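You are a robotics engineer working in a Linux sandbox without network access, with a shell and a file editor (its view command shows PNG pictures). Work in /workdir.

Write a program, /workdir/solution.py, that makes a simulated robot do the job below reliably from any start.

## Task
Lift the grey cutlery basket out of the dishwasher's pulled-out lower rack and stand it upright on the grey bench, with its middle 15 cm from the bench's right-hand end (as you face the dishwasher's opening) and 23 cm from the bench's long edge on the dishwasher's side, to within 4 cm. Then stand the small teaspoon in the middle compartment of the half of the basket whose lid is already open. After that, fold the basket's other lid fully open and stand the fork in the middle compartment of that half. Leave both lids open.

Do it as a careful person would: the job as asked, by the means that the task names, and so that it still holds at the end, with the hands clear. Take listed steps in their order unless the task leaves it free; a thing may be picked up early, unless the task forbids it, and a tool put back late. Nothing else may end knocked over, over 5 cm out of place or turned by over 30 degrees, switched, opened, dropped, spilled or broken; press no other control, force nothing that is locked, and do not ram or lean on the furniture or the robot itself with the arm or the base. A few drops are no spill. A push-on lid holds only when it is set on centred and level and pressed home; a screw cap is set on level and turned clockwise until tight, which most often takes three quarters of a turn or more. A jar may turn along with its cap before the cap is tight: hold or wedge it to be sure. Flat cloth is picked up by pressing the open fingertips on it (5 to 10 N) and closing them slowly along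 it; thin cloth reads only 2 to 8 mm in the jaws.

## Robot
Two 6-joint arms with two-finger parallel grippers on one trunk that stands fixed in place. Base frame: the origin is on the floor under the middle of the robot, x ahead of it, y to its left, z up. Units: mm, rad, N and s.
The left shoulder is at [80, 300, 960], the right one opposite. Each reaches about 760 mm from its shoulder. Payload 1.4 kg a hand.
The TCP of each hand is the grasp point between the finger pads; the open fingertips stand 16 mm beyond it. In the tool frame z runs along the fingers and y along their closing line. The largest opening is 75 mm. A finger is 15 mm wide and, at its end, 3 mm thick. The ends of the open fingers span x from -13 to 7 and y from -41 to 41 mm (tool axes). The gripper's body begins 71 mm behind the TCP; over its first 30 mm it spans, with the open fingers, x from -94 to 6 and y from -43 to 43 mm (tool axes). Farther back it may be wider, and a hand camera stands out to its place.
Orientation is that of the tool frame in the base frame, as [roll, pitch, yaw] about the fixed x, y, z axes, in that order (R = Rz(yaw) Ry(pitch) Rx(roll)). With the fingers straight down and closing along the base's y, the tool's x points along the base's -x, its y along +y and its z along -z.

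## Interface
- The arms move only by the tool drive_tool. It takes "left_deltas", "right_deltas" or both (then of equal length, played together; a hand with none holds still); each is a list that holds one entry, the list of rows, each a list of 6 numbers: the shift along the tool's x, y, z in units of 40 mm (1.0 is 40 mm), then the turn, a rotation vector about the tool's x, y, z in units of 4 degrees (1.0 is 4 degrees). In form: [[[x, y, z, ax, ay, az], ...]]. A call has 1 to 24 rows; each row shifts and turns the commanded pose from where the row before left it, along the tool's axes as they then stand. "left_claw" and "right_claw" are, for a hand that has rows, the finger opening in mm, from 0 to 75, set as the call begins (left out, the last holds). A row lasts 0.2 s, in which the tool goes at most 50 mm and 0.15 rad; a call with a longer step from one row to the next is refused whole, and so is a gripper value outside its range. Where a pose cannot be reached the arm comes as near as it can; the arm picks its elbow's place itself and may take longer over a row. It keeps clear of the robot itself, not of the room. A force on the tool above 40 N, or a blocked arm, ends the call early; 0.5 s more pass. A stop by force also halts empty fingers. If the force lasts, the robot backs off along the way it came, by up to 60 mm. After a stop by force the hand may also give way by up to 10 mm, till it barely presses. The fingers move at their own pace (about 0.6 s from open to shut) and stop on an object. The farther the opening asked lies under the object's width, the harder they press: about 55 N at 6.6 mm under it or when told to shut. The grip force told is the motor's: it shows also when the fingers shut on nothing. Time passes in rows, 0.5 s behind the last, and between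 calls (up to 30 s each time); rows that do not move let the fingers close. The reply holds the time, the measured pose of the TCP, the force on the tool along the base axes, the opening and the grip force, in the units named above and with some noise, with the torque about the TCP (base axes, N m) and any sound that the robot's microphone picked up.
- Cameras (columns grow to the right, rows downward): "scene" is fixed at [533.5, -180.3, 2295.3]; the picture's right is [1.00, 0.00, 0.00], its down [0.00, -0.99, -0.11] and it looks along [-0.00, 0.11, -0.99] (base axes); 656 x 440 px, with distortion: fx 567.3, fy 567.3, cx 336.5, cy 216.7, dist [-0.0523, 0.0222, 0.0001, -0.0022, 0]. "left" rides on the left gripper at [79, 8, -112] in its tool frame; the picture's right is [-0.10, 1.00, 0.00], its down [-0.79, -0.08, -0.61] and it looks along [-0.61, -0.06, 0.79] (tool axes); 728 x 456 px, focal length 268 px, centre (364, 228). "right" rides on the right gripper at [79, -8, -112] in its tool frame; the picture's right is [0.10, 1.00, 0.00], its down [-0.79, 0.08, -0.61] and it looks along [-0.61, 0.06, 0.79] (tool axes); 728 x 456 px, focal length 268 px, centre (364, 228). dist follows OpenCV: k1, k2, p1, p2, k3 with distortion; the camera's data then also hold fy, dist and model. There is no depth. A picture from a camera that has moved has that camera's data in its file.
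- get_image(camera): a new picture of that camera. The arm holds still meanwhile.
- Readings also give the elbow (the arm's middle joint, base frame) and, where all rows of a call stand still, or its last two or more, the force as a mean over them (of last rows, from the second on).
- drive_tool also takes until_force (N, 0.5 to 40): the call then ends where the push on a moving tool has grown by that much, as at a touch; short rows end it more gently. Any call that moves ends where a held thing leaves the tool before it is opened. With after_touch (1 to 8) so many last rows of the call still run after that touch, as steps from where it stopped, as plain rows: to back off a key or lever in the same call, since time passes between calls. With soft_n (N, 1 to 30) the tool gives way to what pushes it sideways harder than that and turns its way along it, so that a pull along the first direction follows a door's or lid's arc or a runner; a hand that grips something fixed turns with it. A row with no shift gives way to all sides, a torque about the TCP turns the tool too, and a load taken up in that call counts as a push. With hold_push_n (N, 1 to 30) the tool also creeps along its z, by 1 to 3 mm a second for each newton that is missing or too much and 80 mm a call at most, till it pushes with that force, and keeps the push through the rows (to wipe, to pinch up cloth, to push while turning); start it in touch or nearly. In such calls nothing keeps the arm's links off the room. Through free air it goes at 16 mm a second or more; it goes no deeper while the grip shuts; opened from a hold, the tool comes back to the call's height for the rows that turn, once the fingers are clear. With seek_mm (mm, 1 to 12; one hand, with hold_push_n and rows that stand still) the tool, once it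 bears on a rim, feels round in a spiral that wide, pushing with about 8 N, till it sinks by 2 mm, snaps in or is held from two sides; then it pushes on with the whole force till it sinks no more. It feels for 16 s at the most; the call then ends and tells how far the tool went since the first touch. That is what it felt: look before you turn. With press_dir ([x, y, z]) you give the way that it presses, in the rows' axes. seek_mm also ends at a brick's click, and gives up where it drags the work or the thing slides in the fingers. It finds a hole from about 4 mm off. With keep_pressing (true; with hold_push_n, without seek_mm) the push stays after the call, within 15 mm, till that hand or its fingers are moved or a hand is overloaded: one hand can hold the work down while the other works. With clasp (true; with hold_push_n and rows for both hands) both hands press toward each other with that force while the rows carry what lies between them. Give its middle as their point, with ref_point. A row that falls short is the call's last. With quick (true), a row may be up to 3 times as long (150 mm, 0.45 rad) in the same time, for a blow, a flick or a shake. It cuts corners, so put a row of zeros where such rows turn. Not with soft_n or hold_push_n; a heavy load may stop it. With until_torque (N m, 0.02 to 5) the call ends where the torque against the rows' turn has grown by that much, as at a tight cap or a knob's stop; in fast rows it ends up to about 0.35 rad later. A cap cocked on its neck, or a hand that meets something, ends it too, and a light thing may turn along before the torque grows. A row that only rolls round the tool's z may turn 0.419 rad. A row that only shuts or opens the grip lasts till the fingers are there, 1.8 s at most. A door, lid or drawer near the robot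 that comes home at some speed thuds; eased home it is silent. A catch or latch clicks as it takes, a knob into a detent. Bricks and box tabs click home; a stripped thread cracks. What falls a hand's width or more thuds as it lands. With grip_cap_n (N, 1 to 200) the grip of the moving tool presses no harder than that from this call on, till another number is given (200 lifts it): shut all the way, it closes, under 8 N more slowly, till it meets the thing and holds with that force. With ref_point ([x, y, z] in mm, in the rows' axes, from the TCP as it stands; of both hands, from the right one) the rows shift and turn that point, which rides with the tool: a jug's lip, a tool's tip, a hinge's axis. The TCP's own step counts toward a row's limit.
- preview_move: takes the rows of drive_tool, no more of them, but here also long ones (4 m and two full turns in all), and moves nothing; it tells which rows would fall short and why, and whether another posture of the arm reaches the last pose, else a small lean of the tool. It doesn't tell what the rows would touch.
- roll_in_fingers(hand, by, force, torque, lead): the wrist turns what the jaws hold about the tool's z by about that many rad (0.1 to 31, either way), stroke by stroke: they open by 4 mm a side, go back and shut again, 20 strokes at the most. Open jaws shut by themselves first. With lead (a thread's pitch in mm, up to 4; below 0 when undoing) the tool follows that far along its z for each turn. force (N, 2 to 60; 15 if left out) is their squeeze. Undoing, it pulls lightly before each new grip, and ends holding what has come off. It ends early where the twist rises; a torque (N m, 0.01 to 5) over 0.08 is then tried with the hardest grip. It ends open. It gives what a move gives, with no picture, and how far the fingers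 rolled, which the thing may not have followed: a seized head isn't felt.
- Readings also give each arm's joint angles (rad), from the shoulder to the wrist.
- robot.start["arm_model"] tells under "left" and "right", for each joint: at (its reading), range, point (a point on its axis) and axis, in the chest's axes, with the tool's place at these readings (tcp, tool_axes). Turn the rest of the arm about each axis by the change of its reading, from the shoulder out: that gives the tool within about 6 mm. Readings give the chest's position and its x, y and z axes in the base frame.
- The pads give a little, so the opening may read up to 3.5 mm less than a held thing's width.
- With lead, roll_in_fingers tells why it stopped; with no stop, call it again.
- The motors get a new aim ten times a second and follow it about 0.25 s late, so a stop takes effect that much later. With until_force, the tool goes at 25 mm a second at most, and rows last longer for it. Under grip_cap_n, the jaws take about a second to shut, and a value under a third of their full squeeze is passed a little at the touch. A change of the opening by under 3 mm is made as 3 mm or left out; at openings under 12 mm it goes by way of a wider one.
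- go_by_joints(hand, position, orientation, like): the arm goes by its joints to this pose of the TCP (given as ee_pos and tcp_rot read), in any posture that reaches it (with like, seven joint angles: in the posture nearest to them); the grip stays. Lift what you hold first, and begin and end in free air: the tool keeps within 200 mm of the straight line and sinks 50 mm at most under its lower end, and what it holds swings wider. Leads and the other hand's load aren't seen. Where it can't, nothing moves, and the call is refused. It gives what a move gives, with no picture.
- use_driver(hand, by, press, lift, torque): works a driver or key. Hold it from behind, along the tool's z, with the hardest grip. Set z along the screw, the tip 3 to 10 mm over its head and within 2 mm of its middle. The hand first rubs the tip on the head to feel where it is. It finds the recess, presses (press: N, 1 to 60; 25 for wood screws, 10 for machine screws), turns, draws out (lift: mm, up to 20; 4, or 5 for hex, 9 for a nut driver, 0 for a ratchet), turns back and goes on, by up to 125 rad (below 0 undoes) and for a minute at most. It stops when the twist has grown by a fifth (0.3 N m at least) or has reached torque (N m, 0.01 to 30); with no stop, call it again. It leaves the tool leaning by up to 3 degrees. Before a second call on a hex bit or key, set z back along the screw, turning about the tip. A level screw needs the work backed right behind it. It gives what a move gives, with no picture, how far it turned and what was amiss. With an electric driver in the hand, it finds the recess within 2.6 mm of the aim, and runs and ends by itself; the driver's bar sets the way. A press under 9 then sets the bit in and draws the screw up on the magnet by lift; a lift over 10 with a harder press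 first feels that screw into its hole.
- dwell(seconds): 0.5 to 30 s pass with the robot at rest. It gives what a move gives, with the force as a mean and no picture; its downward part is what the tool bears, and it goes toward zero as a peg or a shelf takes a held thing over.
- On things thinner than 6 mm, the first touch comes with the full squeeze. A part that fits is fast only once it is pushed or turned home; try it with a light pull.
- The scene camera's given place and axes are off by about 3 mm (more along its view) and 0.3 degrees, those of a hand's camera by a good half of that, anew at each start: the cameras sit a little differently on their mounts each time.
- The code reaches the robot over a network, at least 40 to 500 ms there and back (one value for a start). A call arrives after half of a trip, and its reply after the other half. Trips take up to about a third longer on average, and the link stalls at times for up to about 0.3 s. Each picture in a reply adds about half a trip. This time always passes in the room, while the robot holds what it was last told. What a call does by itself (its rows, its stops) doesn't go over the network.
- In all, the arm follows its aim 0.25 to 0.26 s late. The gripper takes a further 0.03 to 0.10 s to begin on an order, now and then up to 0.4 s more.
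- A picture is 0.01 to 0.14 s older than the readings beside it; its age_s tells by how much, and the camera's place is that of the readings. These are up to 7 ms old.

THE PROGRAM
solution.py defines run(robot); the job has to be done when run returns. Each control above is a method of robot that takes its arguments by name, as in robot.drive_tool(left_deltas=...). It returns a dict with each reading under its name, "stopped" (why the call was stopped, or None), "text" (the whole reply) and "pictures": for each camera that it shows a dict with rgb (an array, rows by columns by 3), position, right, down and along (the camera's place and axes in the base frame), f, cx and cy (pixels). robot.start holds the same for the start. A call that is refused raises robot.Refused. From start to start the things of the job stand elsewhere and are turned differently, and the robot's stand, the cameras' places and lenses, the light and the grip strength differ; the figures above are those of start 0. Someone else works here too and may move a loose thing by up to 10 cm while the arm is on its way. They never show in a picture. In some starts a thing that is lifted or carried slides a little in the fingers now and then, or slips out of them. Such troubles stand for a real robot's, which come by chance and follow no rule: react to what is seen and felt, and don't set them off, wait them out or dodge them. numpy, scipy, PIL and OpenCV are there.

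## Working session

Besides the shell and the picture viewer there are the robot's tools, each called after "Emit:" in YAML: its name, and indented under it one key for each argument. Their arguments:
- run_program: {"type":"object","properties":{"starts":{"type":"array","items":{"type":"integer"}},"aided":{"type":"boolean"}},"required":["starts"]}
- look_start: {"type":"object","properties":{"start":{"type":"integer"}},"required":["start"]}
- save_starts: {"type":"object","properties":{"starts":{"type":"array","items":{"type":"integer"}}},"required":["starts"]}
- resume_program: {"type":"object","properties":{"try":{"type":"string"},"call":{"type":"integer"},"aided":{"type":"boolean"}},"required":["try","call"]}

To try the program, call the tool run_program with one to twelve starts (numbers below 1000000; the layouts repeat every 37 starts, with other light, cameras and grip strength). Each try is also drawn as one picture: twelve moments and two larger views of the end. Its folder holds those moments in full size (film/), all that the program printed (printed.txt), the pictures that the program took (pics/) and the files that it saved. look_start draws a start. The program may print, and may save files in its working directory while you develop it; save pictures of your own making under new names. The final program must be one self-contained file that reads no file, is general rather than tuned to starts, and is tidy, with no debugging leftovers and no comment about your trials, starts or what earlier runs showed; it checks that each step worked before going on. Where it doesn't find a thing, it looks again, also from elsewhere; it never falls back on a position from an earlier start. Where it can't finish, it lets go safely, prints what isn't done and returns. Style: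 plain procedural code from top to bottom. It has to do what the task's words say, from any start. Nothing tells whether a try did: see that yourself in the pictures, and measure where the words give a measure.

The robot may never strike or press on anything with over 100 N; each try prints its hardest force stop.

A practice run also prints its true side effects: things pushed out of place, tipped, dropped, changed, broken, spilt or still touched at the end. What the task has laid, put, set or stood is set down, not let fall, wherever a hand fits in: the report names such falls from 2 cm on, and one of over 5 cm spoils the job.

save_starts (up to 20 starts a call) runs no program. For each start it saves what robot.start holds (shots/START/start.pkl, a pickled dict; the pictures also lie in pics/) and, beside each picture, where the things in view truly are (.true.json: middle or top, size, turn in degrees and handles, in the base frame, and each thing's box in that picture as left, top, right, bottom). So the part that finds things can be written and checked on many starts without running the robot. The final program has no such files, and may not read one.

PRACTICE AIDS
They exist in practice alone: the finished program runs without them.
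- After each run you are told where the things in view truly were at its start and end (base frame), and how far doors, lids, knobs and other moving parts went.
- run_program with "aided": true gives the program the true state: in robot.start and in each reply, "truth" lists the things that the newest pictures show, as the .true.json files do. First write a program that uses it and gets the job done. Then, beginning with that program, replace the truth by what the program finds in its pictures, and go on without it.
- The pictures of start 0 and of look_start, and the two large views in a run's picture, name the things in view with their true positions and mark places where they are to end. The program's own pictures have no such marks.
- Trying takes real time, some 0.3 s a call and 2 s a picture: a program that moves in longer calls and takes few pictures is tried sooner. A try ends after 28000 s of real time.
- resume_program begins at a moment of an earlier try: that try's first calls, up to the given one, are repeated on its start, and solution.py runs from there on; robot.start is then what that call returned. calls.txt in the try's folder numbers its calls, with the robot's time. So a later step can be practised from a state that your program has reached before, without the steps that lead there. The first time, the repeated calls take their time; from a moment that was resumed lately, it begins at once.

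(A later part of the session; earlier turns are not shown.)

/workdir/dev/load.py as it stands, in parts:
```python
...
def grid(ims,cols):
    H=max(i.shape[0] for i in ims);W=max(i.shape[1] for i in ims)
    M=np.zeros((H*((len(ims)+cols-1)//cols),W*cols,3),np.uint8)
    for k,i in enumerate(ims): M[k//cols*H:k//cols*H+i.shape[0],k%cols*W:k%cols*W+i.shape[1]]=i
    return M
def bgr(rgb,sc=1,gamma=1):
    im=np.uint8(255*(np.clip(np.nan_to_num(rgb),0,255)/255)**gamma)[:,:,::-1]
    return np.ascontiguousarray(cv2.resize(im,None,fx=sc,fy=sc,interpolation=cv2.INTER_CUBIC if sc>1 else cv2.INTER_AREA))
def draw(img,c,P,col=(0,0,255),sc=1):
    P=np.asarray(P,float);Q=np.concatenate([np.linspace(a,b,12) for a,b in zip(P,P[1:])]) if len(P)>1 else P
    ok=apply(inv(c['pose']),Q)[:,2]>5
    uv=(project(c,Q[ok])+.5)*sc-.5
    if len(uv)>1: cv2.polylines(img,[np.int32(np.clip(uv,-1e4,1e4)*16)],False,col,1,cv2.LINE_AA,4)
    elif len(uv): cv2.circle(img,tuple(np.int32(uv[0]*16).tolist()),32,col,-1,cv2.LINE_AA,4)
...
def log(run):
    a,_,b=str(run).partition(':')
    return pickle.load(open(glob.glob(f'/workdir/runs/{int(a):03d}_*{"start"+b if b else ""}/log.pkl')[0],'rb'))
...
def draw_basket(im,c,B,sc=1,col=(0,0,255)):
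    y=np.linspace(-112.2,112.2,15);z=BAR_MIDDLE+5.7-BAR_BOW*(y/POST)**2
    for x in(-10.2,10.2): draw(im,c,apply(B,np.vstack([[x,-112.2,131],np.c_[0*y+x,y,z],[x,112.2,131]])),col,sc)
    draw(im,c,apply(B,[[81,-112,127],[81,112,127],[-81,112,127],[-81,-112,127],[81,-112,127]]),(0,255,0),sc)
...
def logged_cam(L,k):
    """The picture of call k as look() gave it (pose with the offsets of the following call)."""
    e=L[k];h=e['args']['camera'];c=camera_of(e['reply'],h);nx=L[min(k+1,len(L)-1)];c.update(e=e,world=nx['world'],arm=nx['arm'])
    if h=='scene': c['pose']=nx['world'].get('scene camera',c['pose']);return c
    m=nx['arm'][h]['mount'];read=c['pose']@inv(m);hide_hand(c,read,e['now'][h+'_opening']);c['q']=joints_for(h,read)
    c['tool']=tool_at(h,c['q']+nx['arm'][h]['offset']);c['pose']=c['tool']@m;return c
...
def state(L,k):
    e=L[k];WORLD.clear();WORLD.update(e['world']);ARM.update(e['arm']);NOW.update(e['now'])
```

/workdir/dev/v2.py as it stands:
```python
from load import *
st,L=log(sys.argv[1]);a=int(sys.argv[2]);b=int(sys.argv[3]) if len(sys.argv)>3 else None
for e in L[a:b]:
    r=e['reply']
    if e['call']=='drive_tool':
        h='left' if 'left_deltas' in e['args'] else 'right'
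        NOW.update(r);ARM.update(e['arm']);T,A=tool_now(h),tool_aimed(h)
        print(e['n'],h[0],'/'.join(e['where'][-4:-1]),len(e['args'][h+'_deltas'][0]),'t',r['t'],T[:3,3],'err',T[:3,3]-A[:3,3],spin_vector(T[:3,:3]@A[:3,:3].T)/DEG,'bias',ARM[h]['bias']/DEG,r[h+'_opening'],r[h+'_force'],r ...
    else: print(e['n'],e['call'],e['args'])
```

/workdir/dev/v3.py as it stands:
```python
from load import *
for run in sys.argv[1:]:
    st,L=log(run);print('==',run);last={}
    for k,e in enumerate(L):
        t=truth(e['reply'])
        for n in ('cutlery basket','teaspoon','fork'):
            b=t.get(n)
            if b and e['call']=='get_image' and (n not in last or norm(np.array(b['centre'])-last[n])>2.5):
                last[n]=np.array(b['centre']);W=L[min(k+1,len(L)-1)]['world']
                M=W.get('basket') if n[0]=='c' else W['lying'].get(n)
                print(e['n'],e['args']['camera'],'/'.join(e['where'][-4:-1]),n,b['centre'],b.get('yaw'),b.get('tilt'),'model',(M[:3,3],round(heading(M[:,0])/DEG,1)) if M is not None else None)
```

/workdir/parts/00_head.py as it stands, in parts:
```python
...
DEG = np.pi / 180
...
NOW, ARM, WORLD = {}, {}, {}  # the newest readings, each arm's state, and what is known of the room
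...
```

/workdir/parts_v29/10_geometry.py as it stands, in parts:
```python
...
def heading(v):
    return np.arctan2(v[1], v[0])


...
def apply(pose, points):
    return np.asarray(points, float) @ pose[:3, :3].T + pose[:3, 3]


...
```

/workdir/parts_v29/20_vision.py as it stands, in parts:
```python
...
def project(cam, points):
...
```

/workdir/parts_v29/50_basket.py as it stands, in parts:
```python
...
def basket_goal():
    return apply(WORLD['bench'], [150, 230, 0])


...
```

```bash
cd /workdir; grep -vE "^[0-9]+ (foot|carried|hop|holds|at bar|righted|let go)" runs/040_start60/printed.txt | cut -c1-230 | head -150
```

```text
find teaspoon [ 547.1 -155.4  710. ] [('teaspoon', np.float64(0.36), array([ 544., -150.])), ('teaspoon', np.float64(0.14), array([407., -10.]))]
find fork [419.8   9.7 710. ] [('teaspoon', np.float64(0.47), array([ 545., -154.])), ('fork', np.float64(0.33), array([419.,  12.]))]
basket off by [ 128.6 -383.4  126.9]
stand [ 260.5 -285.5  710. ] 10.099999999999996 worth -0.783538818359375 -0.783538818359375 3
carry right [-56.1   9.9   0. ] 1.0 8.0 [ 439.6 -144.8  710. ] -85.00000000000004 20.58053052442564
room for teaspoon 36.0 36.0 -19.09906
early relay teaspoon 35.973838806152344 right [ 644.7 -279.2  710. ] 165.0 [-0.7  0.  -0.7] 0.0
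teaspoon seen [ 535.1 -155.8  719.3] -124.36462512575872
teaspoon tracked [ 539.1 -155.1  715.2] -123.6345784301668 0.3764625143834286
35 touch r t 75.4 p [ 559.4 -124.2  723.5] err [0.9 1.8 7.8] [0.1 0.  0.1] F [-3.9, -1.5, 4.8] open 49.9
sits [-40.6   2.1   9.1] [-35.1   0.   14.6] 7.0
in hand 0.42 [-5.  -3.2 -0.2] [-0.2 -0.1 -2. ]
room for fork 36.0 36.0 -14.142754
early relay fork 17.24713706970215 left [559.8 -24.6 710. ] 134.99999999999997 [-0.7  0.  -0.7] 0.0
fork seen [416.   -1.1 708.5] 75.57318870275164
fork tracked [413.7  -8.9 710.6] 75.46085892455808 0.041782989088654215
Setback: the fork is not where it was
   at call 62 t 113.9 ['place_basket', 'make_room', 'pick_up']
basket off by [ 128.6 -383.3  126.9]
stand [ 260.5 -285.5  710. ] 10.099999999999996 worth -0.783538818359375 -0.783538818359375 3
carry right [-55.1  14.8   0. ] 1.0 8.0 [ 467.9 -116.5  710. ] -85.00000000000004 20.069505319812095
room for teaspoon 36.0 36.0 65.25606
basket seen [-3.6 -0.   5.1] [ 73.7 -66.3  24. ]
lid 1 1.75 0.7706772
74 lifted r t 143.5 p [ 360.8 -684.7 1224.3] err [  3.   -0.9 -31. ] [3.8 4.5 0.1] F [-2.1, 2.3, -5.4] open 13.0
held miss [ 4.7 -5.   0. ] -0.9669176307595013
held miss [-1.1  0.1 -0. ] 0.33509520978971613
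89 touch r t 167.6 p [461.7 -87.1 941.7] err [1.7 1.9 3.5] [-0.2  1.7 -0.2] F [-1.5, -1.3, 2.9] open 13.0
basket off by [234.8 173.1  -0.1]
shift 21 21 26.044434171695624 right [  0. -35. 203.] [ 0.   0.2 -1. ] room -0.783538818359375
basket seen [-8.2 -4.5  2.2] [ 84.2 -55.7  23. ]
117 touch r t 215.0 p [ 265.9 -336.6  944.9] err [ 6.4 -6.5  7.4] [-2.3 -1.9  0.6] F [4.3, -2.6, 6.6] open 18.6
basket off by [31.5 18.5  0.1]
shift 1 1 29.999999999999996 right [  0. -35. 203.] [ 0.  0. -1.] room -0.783538818359375
basket seen [-6.7  4.1  4.8] [ 62.5 -50.8  23. ]
138 touch r t 242.5 p [ 265.6 -317.2  943.5] err [ 6.1 -4.4  6.7] [-1.3 -1.8 -0. ] F [3.8, -2.2, 7.5] open 18.6
basket off by [32.2 38.1  0.1]
shift 1 1 29.999999999999996 right [  0. -35. 203.] [ 0.  0. -1.] room -0.783538818359375
basket seen [-6.1  6.7  5.2] [ 75.  -72.5  24. ]
157 touch r t 269.4 p [ 266.9 -316.7  944.2] err [ 6.8 -6.4  7.1] [-1.1 -2.1  0.4] F [3.2, -3.1, 5.4] open 18.6
basket off by [32.6 39.5  0.1]
shift 1 1 29.999999999999996 right [  0. -35. 203.] [ 0.  0. -1.] room -0.783538818359375
basket seen [-5.2  9.7  4.1] [ 75.4 -80.8  24. ]
176 touch r t 296.2 p [ 265.4 -314.1  946.7] err [ 4.4 -6.8  6.5] [-1.8 -1.8  1. ] F [1.7, -3.3, 5.2] open 18.6
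Setback: the basket does not stand at its place
   at call 179 t 300.2 ['place_basket']
basket off by [33.8 20.6  0.1]
shift 1 1 29.999999999999996 right [  0. -35. 203.] [ 0.  0. -1.] room -0.783538818359375
basket seen [-5.5  4.8  3.5] [ 68.6 -57.   23. ]
195 touch r t 321.1 p [ 266.8 -317.   947.9] err [ 6.1 -4.8  8.4] [-1.5 -1.9  1.7] F [1.4, -3.7, 5.3] open 18.6
basket off by [29.  31.9  0.1]
shift 1 1 29.999999999999996 right [  0. -35. 203.] [ 0.  0. -1.] room -0.783538818359375
basket seen [-6.2  6.3  4.9] [ 68.2 -70.   24. ]
214 touch r t 346.8 p [ 264.6 -314.5  949.2] err [ 4.6 -3.8  8.2] [-1.1 -1.4  0.6] F [1.0, -3.1, 5.2] open 18.6
basket off by [30.  21.   0.1]
shift 1 1 29.999999999999996 right [  0. -35. 203.] [ 0.  0. -1.] room -0.783538818359375
basket seen [-4.6  4.7  5. ] [ 73.3 -78.3  23. ]
236 touch r t 373.6 p [ 263.9 -313.3  934.4] err [ 2.4 -1.1  5.4] [-0.3  0.   0. ] F [1.7, -1.2, 3.2] open 18.6
basket off by [29.7 19.   0.1]
shift 1 1 29.999999999999996 right [  0. -35. 203.] [ 0.  0. -1.] room -0.783538818359375
basket seen [-6.1  0.4  4.1] [ 72.6 -47.1  24. ]
254 touch r t 398.5 p [ 267.1 -322.7  948.1] err [ 7.1 -6.2  8. ] [-1.9 -1.8  0.7] F [1.0, -2.3, 5.3] open 18.6
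basket off by [24.8 24.4  0. ]
basket off by [24.7 24.7  0.1]
basket seen [-7.1  7.2  5.6] [ 61.  -70.6  24. ]
lid -1 88.0 0.6371869
basket off by [24.8 24.5  0.1]
teaspoon options 4r56/-48 [-255.2]
relay teaspoon 36.0 right [ 432.5 -130.7  710. ] -60.00000000000001 [-0.7  0.  -0.7] 0.0
teaspoon seen [ 652.  -273.8  711.8] 167.79845402281737
teaspoon tracked [ 652.4 -274.3  711.5] 167.31353462795462 0.393427479319791
285 touch r t 440.4 p [ 686.7 -283.2  726.9] err [ 0.1 -1.1  6.8] [ 0.4  0.2 -0.1] F [-8.1, -0.1, 3.6] open 49.6
Setback: the right hand does not hold the teaspoon: it is 0.0 mm open
   at call 286 t 441.9 ['stand_piece', 'pick_up', 'take_hold', 'check_grip']
find teaspoon [ 655.5 -273.8  710. ] [('teaspoon', np.float64(0.41), array([ 653., -269.])), ('fork', np.float64(0.09), array([ 550., -284.]))]
basket off by [24.9 24.4  0. ]
teaspoon options 4r56/-48 [-255.2]
relay teaspoon 36.0 right [ 432.5 -130.7  710. ] -60.00000000000001 [-0.7  0.  -0.7] 0.0
teaspoon seen [ 655.1 -267.3  712.9] 174.69931444391926
teaspoon tracked [ 650.5 -270.   712.1] 174.10029479072958 0.4046316352571707
308 touch r t 492.1 p [ 687.3 -274.3  725.4] err [ 1.9 -0.8  8.8] [ 0.  -0.2 -0. ] F [-9.4, -0.7, 5.4] open 49.9
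sits [-39.2   0.6  13.7] [-35.1   0.   14.6] 7.2
in hand 0.64 [ 1.3 -1.1 -0.1] [ 0.1 -0.3 -0.6]
basket off by [24.7 24.6  0.1]
teaspoon options 4r56/-48 [30.]
teaspoon seen [ 435.8 -128.2  711.1] -59.667683839640894
teaspoon tracked [ 433.4 -130.3  711.6] -59.71866196830726 0.4555867627717845
347 touch r t 544.5 p [406.  -83.  727.3] err [0.1 0.3 6.9] [-0.1 -0.1 -0.3] F [-5.1, -5.3, 5.8] open 49.9
sits [-53.6   2.   17.1] [-54.5   0.   18.9] 9.0
in hand 0.23 [-3.7 -3.2  0.4] [ 0.2 -0.1 -3.3]
basket seen [-9.7  7.8  5.7] [ 49.5 -85.9  22. ]
in hand 0.29 [-8.8 -4.7  0.5] [-0.2 -0.2 -6.5]
basket seen [ 6.2  4.7 -7.6] [92.8  0.1 18. ]
standing 5.108111381530762 [-54.7  24.5 138.1] 0
basket seen [-0.8 -3.4  0. ] [ 88.9 -15.   18. ]
374 touch [-59.3  -6.7   9.1] 39 r t 580.6 p [ 195.5 -256.2  842.3] err [0. 0. 0.] [0. 0. 0.] F [-0.5, 1.1, 1.5] open 9.0
basket off by [22.6 33.   0.1]
shift 2 2 29.999999999999996 right [  0. -35. 203.] [ 0.  0. -1.] room -0.783538818359375
basket seen [-7.   7.2  4.8] [ 65.4 -55.2  22. ]
393 touch r t 607.9 p [ 266.  -317.8  949.7] err [ 5.8 -2.1  8.9] [-0.4 -1.4  0.4] F [3.7, -0.3, 6.4] open 18.8
basket off by [32.1 35.8  0.1]
shift 1 1 29.999999999999996 right [  0. -35. 203.] [ 0.  0. -1.] room -0.783538818359375
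basket seen [-8.8  3.1  5.1] [ 70.8 -85.2  24. ]
414 touch r t 636.9 p [ 265.6 -323.8  950.6] err [ 7.2 -4.1  9.5] [-1.7 -2.1  0.6] F [1.0, -3.9, 4.1] open 18.6
basket off by [32.8 35.5  0.1]
shift 1 1 29.999999999999996 right [  0. -35. 203.] [ 0.  0. -1.] room -0.783538818359375
basket seen [-7.2  5.3  5.3] [ 58.5 -67.4  23. ]
433 touch r t 662.6 p [ 265.3 -322.1  951. ] err [ 5.3 -4.5  9.7] [-1.2 -1.6  0.1] F [3.6, -2.2, 5.8] open 18.6
basket off by [29.7 31.6  0.1]
shift 1 1 29.999999999999996 right [  0. -35. 203.] [ 0.  0. -1.] room -0.783538818359375
basket seen [-6.9  4.3  4.7] [ 71.3 -76.8  24. ]
452 touch r t 688.8 p [ 265.4 -320.7  950.1] err [ 5.2 -2.2  9.4] [-0.3 -1.4 -0. ] F [0.5, -2.6, 5.4] open 18.8
basket off by [31.6 34.2  0.1]
shift 1 1 29.999999999999996 right [  0. -35. 203.] [ 0.  0. -1.] room -0.783538818359375
basket seen [11.1 18.2 -5.6] [ 54.2 -72.1  21. ]
Setback: the right hand does not come round the handle
   at call 465 t 712.3 ['open_lid', 'place_basket', 'shift_basket']
basket off by [31.6 33.9  0. ]
shift 2 2 29.999999999999996 right [  0. -35. 203.] [ 0.  0. -1.] room -0.783538818359375
Setback: the right arm falls short
   at call 469 t 721.4 ['open_lid', 'place_basket', 'shift_basket', 'measure_basket', 'look_from', 'travel', 'drive']
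basket off by [31.5 34.   0.1]
shift 1 1 29.999999999999996 right [  0. -35. 203.] [ 0.  0. -1.] room -0.783538818359375
basket seen [-5.9  4.4  5.4] [ 77.8 -68.2  24. ]
483 touch r t 740.7 p [ 266.5 -318.3  949.8] err [ 6.3 -5.7  8.4] [-1.5 -1.8  1.2] F [0.5, -3.9, 6.2] open 18.6
basket off by [31.8 31.2  0. ]
shift 1 1 29.999999999999996 right [  0. -35. 203.] [ 0.  0. -1.] room -0.783538818359375
basket seen [-7.6  4.9  5.5] [ 72.4 -48.3  24. ]
502 touch r t 765.6 p [ 265.4 -316.6  950.1] err [ 6.8 -4.5  8.6] [-1.2 -2.   0.9] F [1.0, -5.1, 6.3] open 18.6
basket off by [31.2 38.1  0.1]
shift 1 1 29.999999999999996 right [  0. -35. 203.] [ 0.  0. -1.] room -0.783538818359375
basket seen [-5.7  4.7  4.8] [ 72.4 -76.1  23. ]
521 touch r t 790.1 p [ 265.9 -317.6  949.6] err [ 5.5 -5.3  8.8] [-1.4 -1.9  0.9] F [2.8, -3.1, 6.1] open 18.6
basket off by [31.9 32.1  0.1]
shift 1 1 29.999999999999996 right [  0. -35. 203.] [ 0.  0. -1.] room -0.783538818359375
basket seen [-5.7  3.7  4.4] [ 79.8 -76.1  24. ]
540 touch r t 814.6 p [ 265.1 -318.6  949.8] err [ 4.7 -5.2  9.4] [-0.9 -1.5  1. ] F [2.7, -3.9, 4.6] open 18.6
basket off by [37.1 29.5  0.1]
shift 2 2 29.999999999999996 right [  0. -35. 203.] [ 0.  0. -1.] room -0.783538818359375
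basket seen [-5.6  6.9  5.6] [ 72.9 -72.2  24. ]
559 touch r t 839.1 p [ 265.9 -316.2  949.4] err [ 5.3 -6.1  7.8] [-1.3 -1.6  0.7] F [1.4, -3.0, 3.9] open 18.6
Setback: the basket does not stand at its place
   at call 562 t 843.1 ['open_lid', 'place_basket']
basket off by [30.5 34.3  0.1]
shift 1 1 27.39527733499605 right [  0. -35. 203.] [-0.  -0.2 -1. ] room -0.783538818359375
basket seen [-6.5  4.8  5.1] [ 73.7 -54.8  24. ]
579 touch r t 866.4 p [ 264.2 -318.8  950.5] err [ 4.  -3.4  9.1] [-1.5 -1.6  0. ] F [2.3, -0.6, 6.3] open 18.6
basket off by [30.5 31.4  0.1]
shift 1 1 27.39527733499605 right [  0. -35. 203.] [-0.  -0.2 -1. ] room -0.783538818359375
basket seen [-8.3  4.7  5.2] [ 70.6 -86.8  24. ]
```

```bash
cd /workdir; export OMP_NUM_THREADS=1 OPENBLAS_NUM_THREADS=1; python3 dev/v3.py 40:60 | cut -c1-200
```

```text
== 40:60
3 scene get_bearings/survey/look_from_above cutlery basket [361.0, -695.0, 946.0] 120.0 0 model (array([ 363.1, -690.8,  836.9]), np.float64(120.2))
3 scene get_bearings/survey/look_from_above teaspoon [547.0, -156.0, 717.0] -123.0 0 model None
3 scene get_bearings/survey/look_from_above fork [419.0, 12.0, 721.0] 76.0 0 model None
39 right make_room/pick_up/sight_held_piece teaspoon [542.0, -158.0, 787.0] -124.0 2 model None
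56 left make_room/pick_up/look_from teaspoon [652.0, -286.0, 717.0] 167.0 0 model (array([ 644.7, -279.2,  710. ]), np.float64(165.0))
56 left make_room/pick_up/look_from fork [407.0, -34.0, 721.0] 76.0 0 model (array([416. ,  -1.1, 708.5]), np.float64(75.6))
62 left place_basket/make_room/pick_up fork [405.0, -42.0, 721.0] 76.0 0 model None
79 scene place_basket/set_basket_down/sight_held_basket cutlery basket [473.0, -106.0, 1018.0] -87.0 10 model (array([ 359.5, -690.8,  842. ]), np.float64(120.6))
82 scene place_basket/set_basket_down/sight_held_basket cutlery basket [467.0, -104.0, 955.0] -86.0 9 model (array([ 359.5, -690.8,  842. ]), np.float64(120.6))
95 scene place_basket/find_basket/look_from_above cutlery basket [466.0, -136.0, 822.0] -85.0 1 model (array([ 469.3, -134.4,  709.9]), np.float64(-85.0))
95 scene place_basket/find_basket/look_from_above fork [417.0, -43.0, 721.0] 86.0 2 model None
122 scene place_basket/find_basket/look_from_above cutlery basket [262.0, -290.0, 819.0] 10.0 0 model (array([ 266. , -288.9,  710.1]), np.float64(9.9))
122 scene place_basket/find_basket/look_from_above fork [414.0, -44.0, 721.0] 83.0 0 model None
143 scene place_basket/find_basket/look_from_above cutlery basket [262.0, -267.0, 819.0] 11.0 0 model (array([ 266.7, -269.3,  710.1]), np.float64(10.7))
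181 scene place_basket/find_basket/look_from_above cutlery basket [264.0, -287.0, 819.0] 9.0 0 model (array([ 268.3, -286.9,  710.1]), np.float64(9.2))
200 scene place_basket/find_basket/look_from_above cutlery basket [259.0, -274.0, 819.0] 9.0 0 model (array([ 263.5, -275.6,  710.1]), np.float64(8.9))
219 scene place_basket/find_basket/look_from_above cutlery basket [260.0, -286.0, 819.0] 6.0 0 model (array([ 264.6, -286.5,  710.1]), np.float64(6.4))
241 scene place_basket/find_basket/look_from_above cutlery basket [260.0, -289.0, 819.0] 10.0 0 model (array([ 264.2, -288.5,  710.1]), np.float64(9.6))
259 scene place_basket/find_basket/look_from_above cutlery basket [255.0, -281.0, 819.0] 6.0 0 model (array([ 259.3, -283.1,  710. ]), np.float64(6.0))
290 scene stand_piece/find_piece/look_from_above teaspoon [655.0, -276.0, 717.0] 175.0 5 model None
313 right stand_piece/pick_up/sight_held_piece teaspoon [651.0, -275.0, 790.0] 175.0 1 model None
330 scene place_basket/find_basket/look_from_above teaspoon [440.0, -137.0, 720.0] -60.0 4 model (array([ 432.5, -130.7,  710. ]), np.float64(-60.0))
352 right stand_piece/pick_up/sight_held_piece teaspoon [436.0, -137.0, 785.0] -59.0 23 model None
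352 right stand_piece/pick_up/sight_held_piece fork [388.0, -53.0, 792.0] 121.0 2 model None
355 right poise_piece/measure_basket/look_from teaspoon [180.0, -278.0, 935.0] -166.0 84 model None
355 right poise_piece/measure_basket/look_from fork [203.0, -277.0, 1030.0] 7.0 74 model None
359 right put_in_basket/poise_piece/sight_held_piece teaspoon [172.0, -262.0, 943.0] -70.0 86 model None
359 right put_in_basket/poise_piece/sight_held_piece fork [173.0, -240.0, 1038.0] 90.0 75 model None
362 right stand_piece/put_in_basket/poise_piece teaspoon [201.0, -260.0, 926.0] -72.0 86 model None
362 right stand_piece/put_in_basket/poise_piece fork [201.0, -237.0, 1020.0] 89.0 74 model None
379 scene place_basket/find_basket/look_from_above cutlery basket [253.0, -274.0, 819.0] 4.0 0 model (array([ 257.1, -274.4,  710.1]), np.float64(3.5))
379 scene place_basket/find_basket/look_from_above teaspoon [189.0, -296.0, 780.0] 60.0 111 model None
379 scene place_basket/find_basket/look_from_above fork [220.0, -264.0, 799.0] 119.0 58 model None
398 scene place_basket/find_basket/look_from_above cutlery basket [262.0, -270.0, 819.0] 7.0 0 model (array([ 266.7, -271.7,  710.1]), np.float64(6.7))
398 scene place_basket/find_basket/look_from_above teaspoon [200.0, -296.0, 779.0] 71.0 111 model None
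398 scene place_basket/find_basket/look_from_above fork [220.0, -267.0, 796.0] 136.0 58 model None
419 scene place_basket/find_basket/look_from_above teaspoon [204.0, -292.0, 777.0] 90.0 116 model None
438 scene place_basket/find_basket/look_from_above cutlery basket [260.0, -274.0, 819.0] 6.0 0 model (array([ 264.3, -275.9,  710.1]), np.float64(6.5))
438 scene place_basket/find_basket/look_from_above teaspoon [202.0, -294.0, 777.0] 96.0 116 model None
438 scene place_basket/find_basket/look_from_above fork [218.0, -271.0, 796.0] 137.0 56 model None
457 scene place_basket/find_basket/look_from_above cutlery basket [262.0, -272.0, 819.0] 5.0 0 model (array([ 266.2, -273.3,  710.1]), np.float64(5.5))
457 scene place_basket/find_basket/look_from_above teaspoon [198.0, -285.0, 775.0] 83.0 121 model None
457 scene place_basket/find_basket/look_from_above fork [219.0, -268.0, 796.0] 135.0 58 model None
488 scene place_basket/find_basket/look_from_above teaspoon [198.0, -290.0, 774.0] 88.0 122 model None
488 scene place_basket/find_basket/look_from_above fork [220.0, -272.0, 796.0] 139.0 56 model None
507 scene place_basket/find_basket/look_from_above teaspoon [197.0, -285.0, 774.0] 89.0 122 model None
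507 scene place_basket/find_basket/look_from_above fork [219.0, -268.0, 796.0] 139.0 57 model None
526 scene place_basket/find_basket/look_from_above teaspoon [197.0, -289.0, 774.0] 89.0 122 model None
526 scene place_basket/find_basket/look_from_above fork [220.0, -272.0, 796.0] 138.0 57 model None
545 scene place_basket/find_basket/look_from_above cutlery basket [267.0, -276.0, 819.0] 4.0 0 model (array([ 271.6, -278. ,  710.1]), np.float64(4.2))
545 scene place_basket/find_basket/look_from_above teaspoon [204.0, -286.0, 774.0] 88.0 122 model None
545 scene place_basket/find_basket/look_from_above fork [225.0, -271.0, 796.0] 134.0 58 model None
564 scene place_basket/find_basket/look_from_above cutlery basket [261.0, -272.0, 819.0] 8.0 0 model (array([ 265. , -273.2,  710.1]), np.float64(8.2))
564 scene place_basket/find_basket/look_from_above teaspoon [197.0, -287.0, 774.0] 92.0 122 model None
564 scene place_basket/find_basket/look_from_above fork [218.0, -270.0, 796.0] 138.0 59 model None
584 scene place_basket/find_basket/look_from_above cutlery basket [261.0, -275.0, 819.0] 7.0 0 model (array([ 265.1, -276.1,  710.1]), np.float64(6.8))
604 scene place_basket/find_basket/look_from_above cutlery basket [260.0, -270.0, 819.0] 8.0 0 model (array([ 264. , -271.1,  710.1]), np.float64(7.7))
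604 scene place_basket/find_basket/look_from_above teaspoon [196.0, -284.0, 774.0] 92.0 122 model None
604 scene place_basket/find_basket/look_from_above fork [218.0, -267.0, 796.0] 138.0 57 model None
624 scene place_basket/find_basket/look_from_above cutlery basket [261.0, -274.0, 819.0] 7.0 0 model (array([ 265.3, -275.5,  710.1]), np.float64(7.0))
624 scene place_basket/find_basket/look_from_above teaspoon [198.0, -288.0, 774.0] 92.0 122 model None
624 scene place_basket/find_basket/look_from_above fork [218.0, -272.0, 796.0] 137.0 59 model None
662 scene place_basket/find_basket/look_from_above cutlery basket [263.0, -272.0, 819.0] 5.0 0 model (array([ 267.6, -273.7,  710.1]), np.float64(4.9))
662 scene place_basket/find_basket/look_from_above teaspoon [200.0, -283.0, 774.0] 90.0 122 model None
662 scene place_basket/find_basket/look_from_above fork [221.0, -268.0, 796.0] 135.0 59 model None
683 scene place_basket/find_basket/look_from_above cutlery basket [260.0, -274.0, 819.0] 7.0 0 model (array([ 264.3, -276. ,  710.1]), np.float64(7.1))
683 scene place_basket/find_basket/look_from_above teaspoon [197.0, -288.0, 774.0] 92.0 122 model None
683 scene place_basket/find_basket/look_from_above fork [218.0, -271.0, 796.0] 138.0 56 model None
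722 scene place_basket/find_basket/look_from_above teaspoon [200.0, -289.0, 774.0] 97.0 122 model None
741 scene place_basket/find_basket/look_from_above cutlery basket [261.0, -279.0, 819.0] 9.0 0 model (array([ 265.2, -280.8,  710. ]), np.float64(9.2))
741 scene place_basket/find_basket/look_from_above teaspoon [199.0, -295.0, 774.0] 97.0 122 model None
741 scene place_basket/find_basket/look_from_above fork [218.0, -278.0, 796.0] 139.0 58 model None
761 scene place_basket/find_basket/look_from_above cutlery basket [260.0, -273.0, 819.0] 9.0 0 model (array([ 264.8, -273.8,  710.1]), np.float64(8.9))
761 scene place_basket/find_basket/look_from_above teaspoon [199.0, -288.0, 774.0] 97.0 122 model None
761 scene place_basket/find_basket/look_from_above fork [218.0, -271.0, 796.0] 139.0 56 model None
780 scene place_basket/find_basket/look_from_above cutlery basket [262.0, -276.0, 819.0] 8.0 0 model (array([ 266.3, -277.5,  710.1]), np.float64(7.9))
780 scene place_basket/find_basket/look_from_above teaspoon [200.0, -291.0, 774.0] 96.0 122 model None
780 scene place_basket/find_basket/look_from_above fork [220.0, -274.0, 796.0] 138.0 56 model None
799 scene place_basket/find_basket/look_from_above cutlery basket [260.0, -278.0, 819.0] 8.0 0 model (array([ 264.5, -278.1,  710.1]), np.float64(7.6))
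818 scene place_basket/find_basket/look_from_above cutlery basket [262.0, -275.0, 819.0] 9.0 0 model (array([ 266.3, -277.4,  710.1]), np.float64(8.7))
835 scene place_basket/find_basket/look_from_above teaspoon [208.0, -285.0, 774.0] 106.0 122 model None
835 scene place_basket/find_basket/look_from_above fork [219.0, -270.0, 796.0] 137.0 59 model None
```

```bash
cd /workdir; export OMP_NUM_THREADS=1 OPENBLAS_NUM_THREADS=1; python3 dev/v2.py 40:60 122 143 | cut -c1-220; cat > dev/t121.py <<'E'
from load import *
st,L=log(sys.argv[1]);ims=[]
for n in map(int,sys.argv[2].split(',')):
    c=logged_cam(L,n-1);state(L,n);sc=4
    im=bgr(c['rgb'],sc,0.7)
    W=WORLD
    for z,col in((790,(0,0,255)),(710,(255,0,0))):
        draw(im,c,apply(W['washer'],[[-300,-400,z],[-300,138,z],[300,138,z],[300,-400,z]]),col,sc)
    draw(im,c,[[162,-432,856],[162,432,856]],(0,255,255),sc)
    draw(im,c,apply(W['bench'],[[600,0,0],[0,0,0],[0,730,0]]),(255,0,255),sc)
    draw_basket(im,c,W['basket'],sc)
    u=(project(c,np.array([[260,-290,800.]]))[0]*sc).astype(int)
    ims.append(im[u[1]-330:u[1]+330,u[0]-330:u[0]+330])
    print(W['washer'][:3,3],heading(W['washer'][:,0])/DEG,W['bench'][:3,3],heading(W['bench'][:,0])/DEG,basket_goal())
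cv2.imwrite('view/a.png',grid(ims,2))
E
python3 dev/t121.py 40:60 122,143
```

```text
123 r measure_basket/look_from/travel 8 t 225.5 [ 162.9 -285.3 1017. ] err [-8.9 -6.  -0.7] [-1.2  1.5  0.4] bias [ 0.  -0.3 -0.5  2.8  0.  -0.7] 44.7 [0.2, 1.9, 3.1]  
124 get_image {'camera': 'right'}
125 r place_basket/shift_basket/travel 14 t 229.1 [ 252.2 -313.1  986. ] err [-12.3   3.4   2.1] [0.6 2.2 1. ] bias [ 0.  -0.3 -0.5  2.8  0.  -0.7] 49.6 [-3.1, 0.3, -3.1]  
126 r shift_basket/travel/settle 1 t 229.9 [ 265.  -315.3  984.1] err [0.6 1.2 0.2] [-0.   0.  -0.4] bias [-0.1  0.2 -0.7  0.4  0.   0.1] 49.6 [-3.2, -0.3, -3.4]  
127 r place_basket/shift_basket/glide 2 t 230.9 [ 265.8 -316.   963.5] err [1.3 0.4 1.6] [ 0.2 -0.1 -0.4] bias [-0.1  0.2 -0.7  0.4  0.   0.1] 49.6 [-0.1, 0.6, 1.7]  
128 r shift_basket/glide/settle 1 t 231.7 [ 264.1 -317.6  961.6] err [-0.4 -1.1 -0.4] [-0.2  0.  -0. ] bias [-0.1  0.1 -0.3  0.2  0.2 -0.3] 49.6 [-0.7, 1.4, -0.3]  
129 r place_basket/shift_basket/glide 4 t 233.1 [ 264.5 -317.8  934.5] err [-0.  -1.4  0.6] [-0.2 -0.   0.4] bias [-0.1  0.1 -0.3  0.2  0.2 -0.3] 49.6 [0.7, 1.2, 2.2]  
130 r shift_basket/take_hold/set_claw 3 t 234.6 [ 264.6 -318.2  933.9] err [ 0.2 -1.7 -0.1] [-0.4  0.   0.3] bias [-0.1  0.1 -0.3  0.2  0.2 -0.3] 18.6 [1.5, 0.0, 2.6]  
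131 r place_basket/shift_basket/glide 6 t 236.4 [ 263.1 -319.4  972.4] err [-1.4 -2.9 -6.5] [-0.7  0.9  0.2] bias [-0.1  0.1 -0.3  0.2  0.2 -0.3] 18.6 [0.0, 0.7, -5.7]  
132 r shift_basket/glide/settle 1 t 237.2 [ 263.4 -317.1  979. ] err [-1.1 -0.6  0. ] [-0.4  0.1  0.3] bias [ 0.  -0.4 -1.2  0.9 -0.6 -0. ] 18.6 [0.1, -0.8, -5.0]  
133 r place_basket/shift_basket/glide 1 t 238.0 [ 260.9 -315.1  981.4] err [ 1.5 -2.3  2.6] [-0.4 -0.5  0.2] bias [ 0.  -0.4 -1.2  0.9 -0.6 -0. ] 18.6 [4.5, -1.7, 1.1]  
134 r place_basket/shift_basket/settle 1 t 238.7 [ 259.9 -313.1  978.4] err [ 0.5 -0.3 -0.5] [-0.2 -0.2 -0.5] bias [ 0.3 -0.3 -0.6  0.8 -0.8  0.4] 18.6 [1.1, -0.1, 0.5]  
135 r place_basket/shift_basket/glide 4 t 240.1 [ 263.7 -315.6  954.3] err [ 4.3 -2.7  5.5] [-0.8 -1.3 -0. ] bias [ 0.3 -0.3 -0.6  0.8 -0.8  0.4] 18.6 [3.1, -3.6, 6.1]  
136 r shift_basket/sink_to_touch/glide 1 t 240.9 [ 264.8 -316.7  950.9] err [ 5.3 -3.9  6.1] [-1.1 -1.6  0.1] bias [ 0.3 -0.3 -0.6  0.8 -0.8  0.4] 18.6 [1.5, -3.8, 6.4]  
137 r shift_basket/sink_to_touch/glide 1 t 241.7 [ 265.1 -317.2  945.3] err [ 5.7 -4.3  4.5] [-1.4 -1.8 -0.1] bias [ 0.3 -0.3 -0.6  0.8 -0.8  0.4] 18.6 [1.4, -3.3, 3.2]  
138 r shift_basket/sink_to_touch/glide 1 t 242.5 [ 265.6 -317.2  943.5] err [ 6.1 -4.4  6.7] [-1.3 -1.8 -0. ] bias [ 0.3 -0.3 -0.6  0.8 -0.8  0.4] 18.6 [3.8, -2.2, 7.5]  
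139 r place_basket/shift_basket/let_go 2 t 243.4 [ 265.7 -317.8  944.1] err [ 0.2 -0.6  0.6] [-0.2 -0.2  0. ] bias [ 0.3 -0.3 -0.6  0.8 -0.8  0.4] 18.6 [2.1, -0.3, -0.9]  
140 r shift_basket/let_go/set_claw 3 t 245.2 [ 266.  -316.2  944.4] err [0.4 1.  0.9] [ 0.2 -0.3  0.1] bias [ 0.3 -0.3 -0.6  0.8 -0.8  0.4] 44.7 [1.9, -0.6, -0.3]  
141 r place_basket/shift_basket/glide 5 t 246.8 [ 260.8 -314.6  994.5] err [-3.2  1.5  1.1] [0.4 0.1 0.1] bias [ 0.3 -0.3 -0.6  0.8 -0.8  0.4] 44.7 [-0.2, 0.5, -2.4]  
142 r look_from_above/park/travel 14 t 250.2 [ 190.7 -290.5 1077.1] err [-4.5  3.1  0.5] [ 0.7 -0.4  0.4] bias [ 0.3 -0.3 -0.6  0.8 -0.8  0.4] 44.7 [-0.3, -3.6, -3.5]  
143 get_image {'camera': 'scene'}
[ 517.4 -635.6    0. ] -59.9 [ -34.2 -364.   710. ] -45.000000000000014 [ 234.5 -307.5  710. ]
[ 517.4 -635.6    0. ] -59.9 [ -34.2 -364.   710. ] -45.000000000000014 [ 234.5 -307.5  710. ]
```

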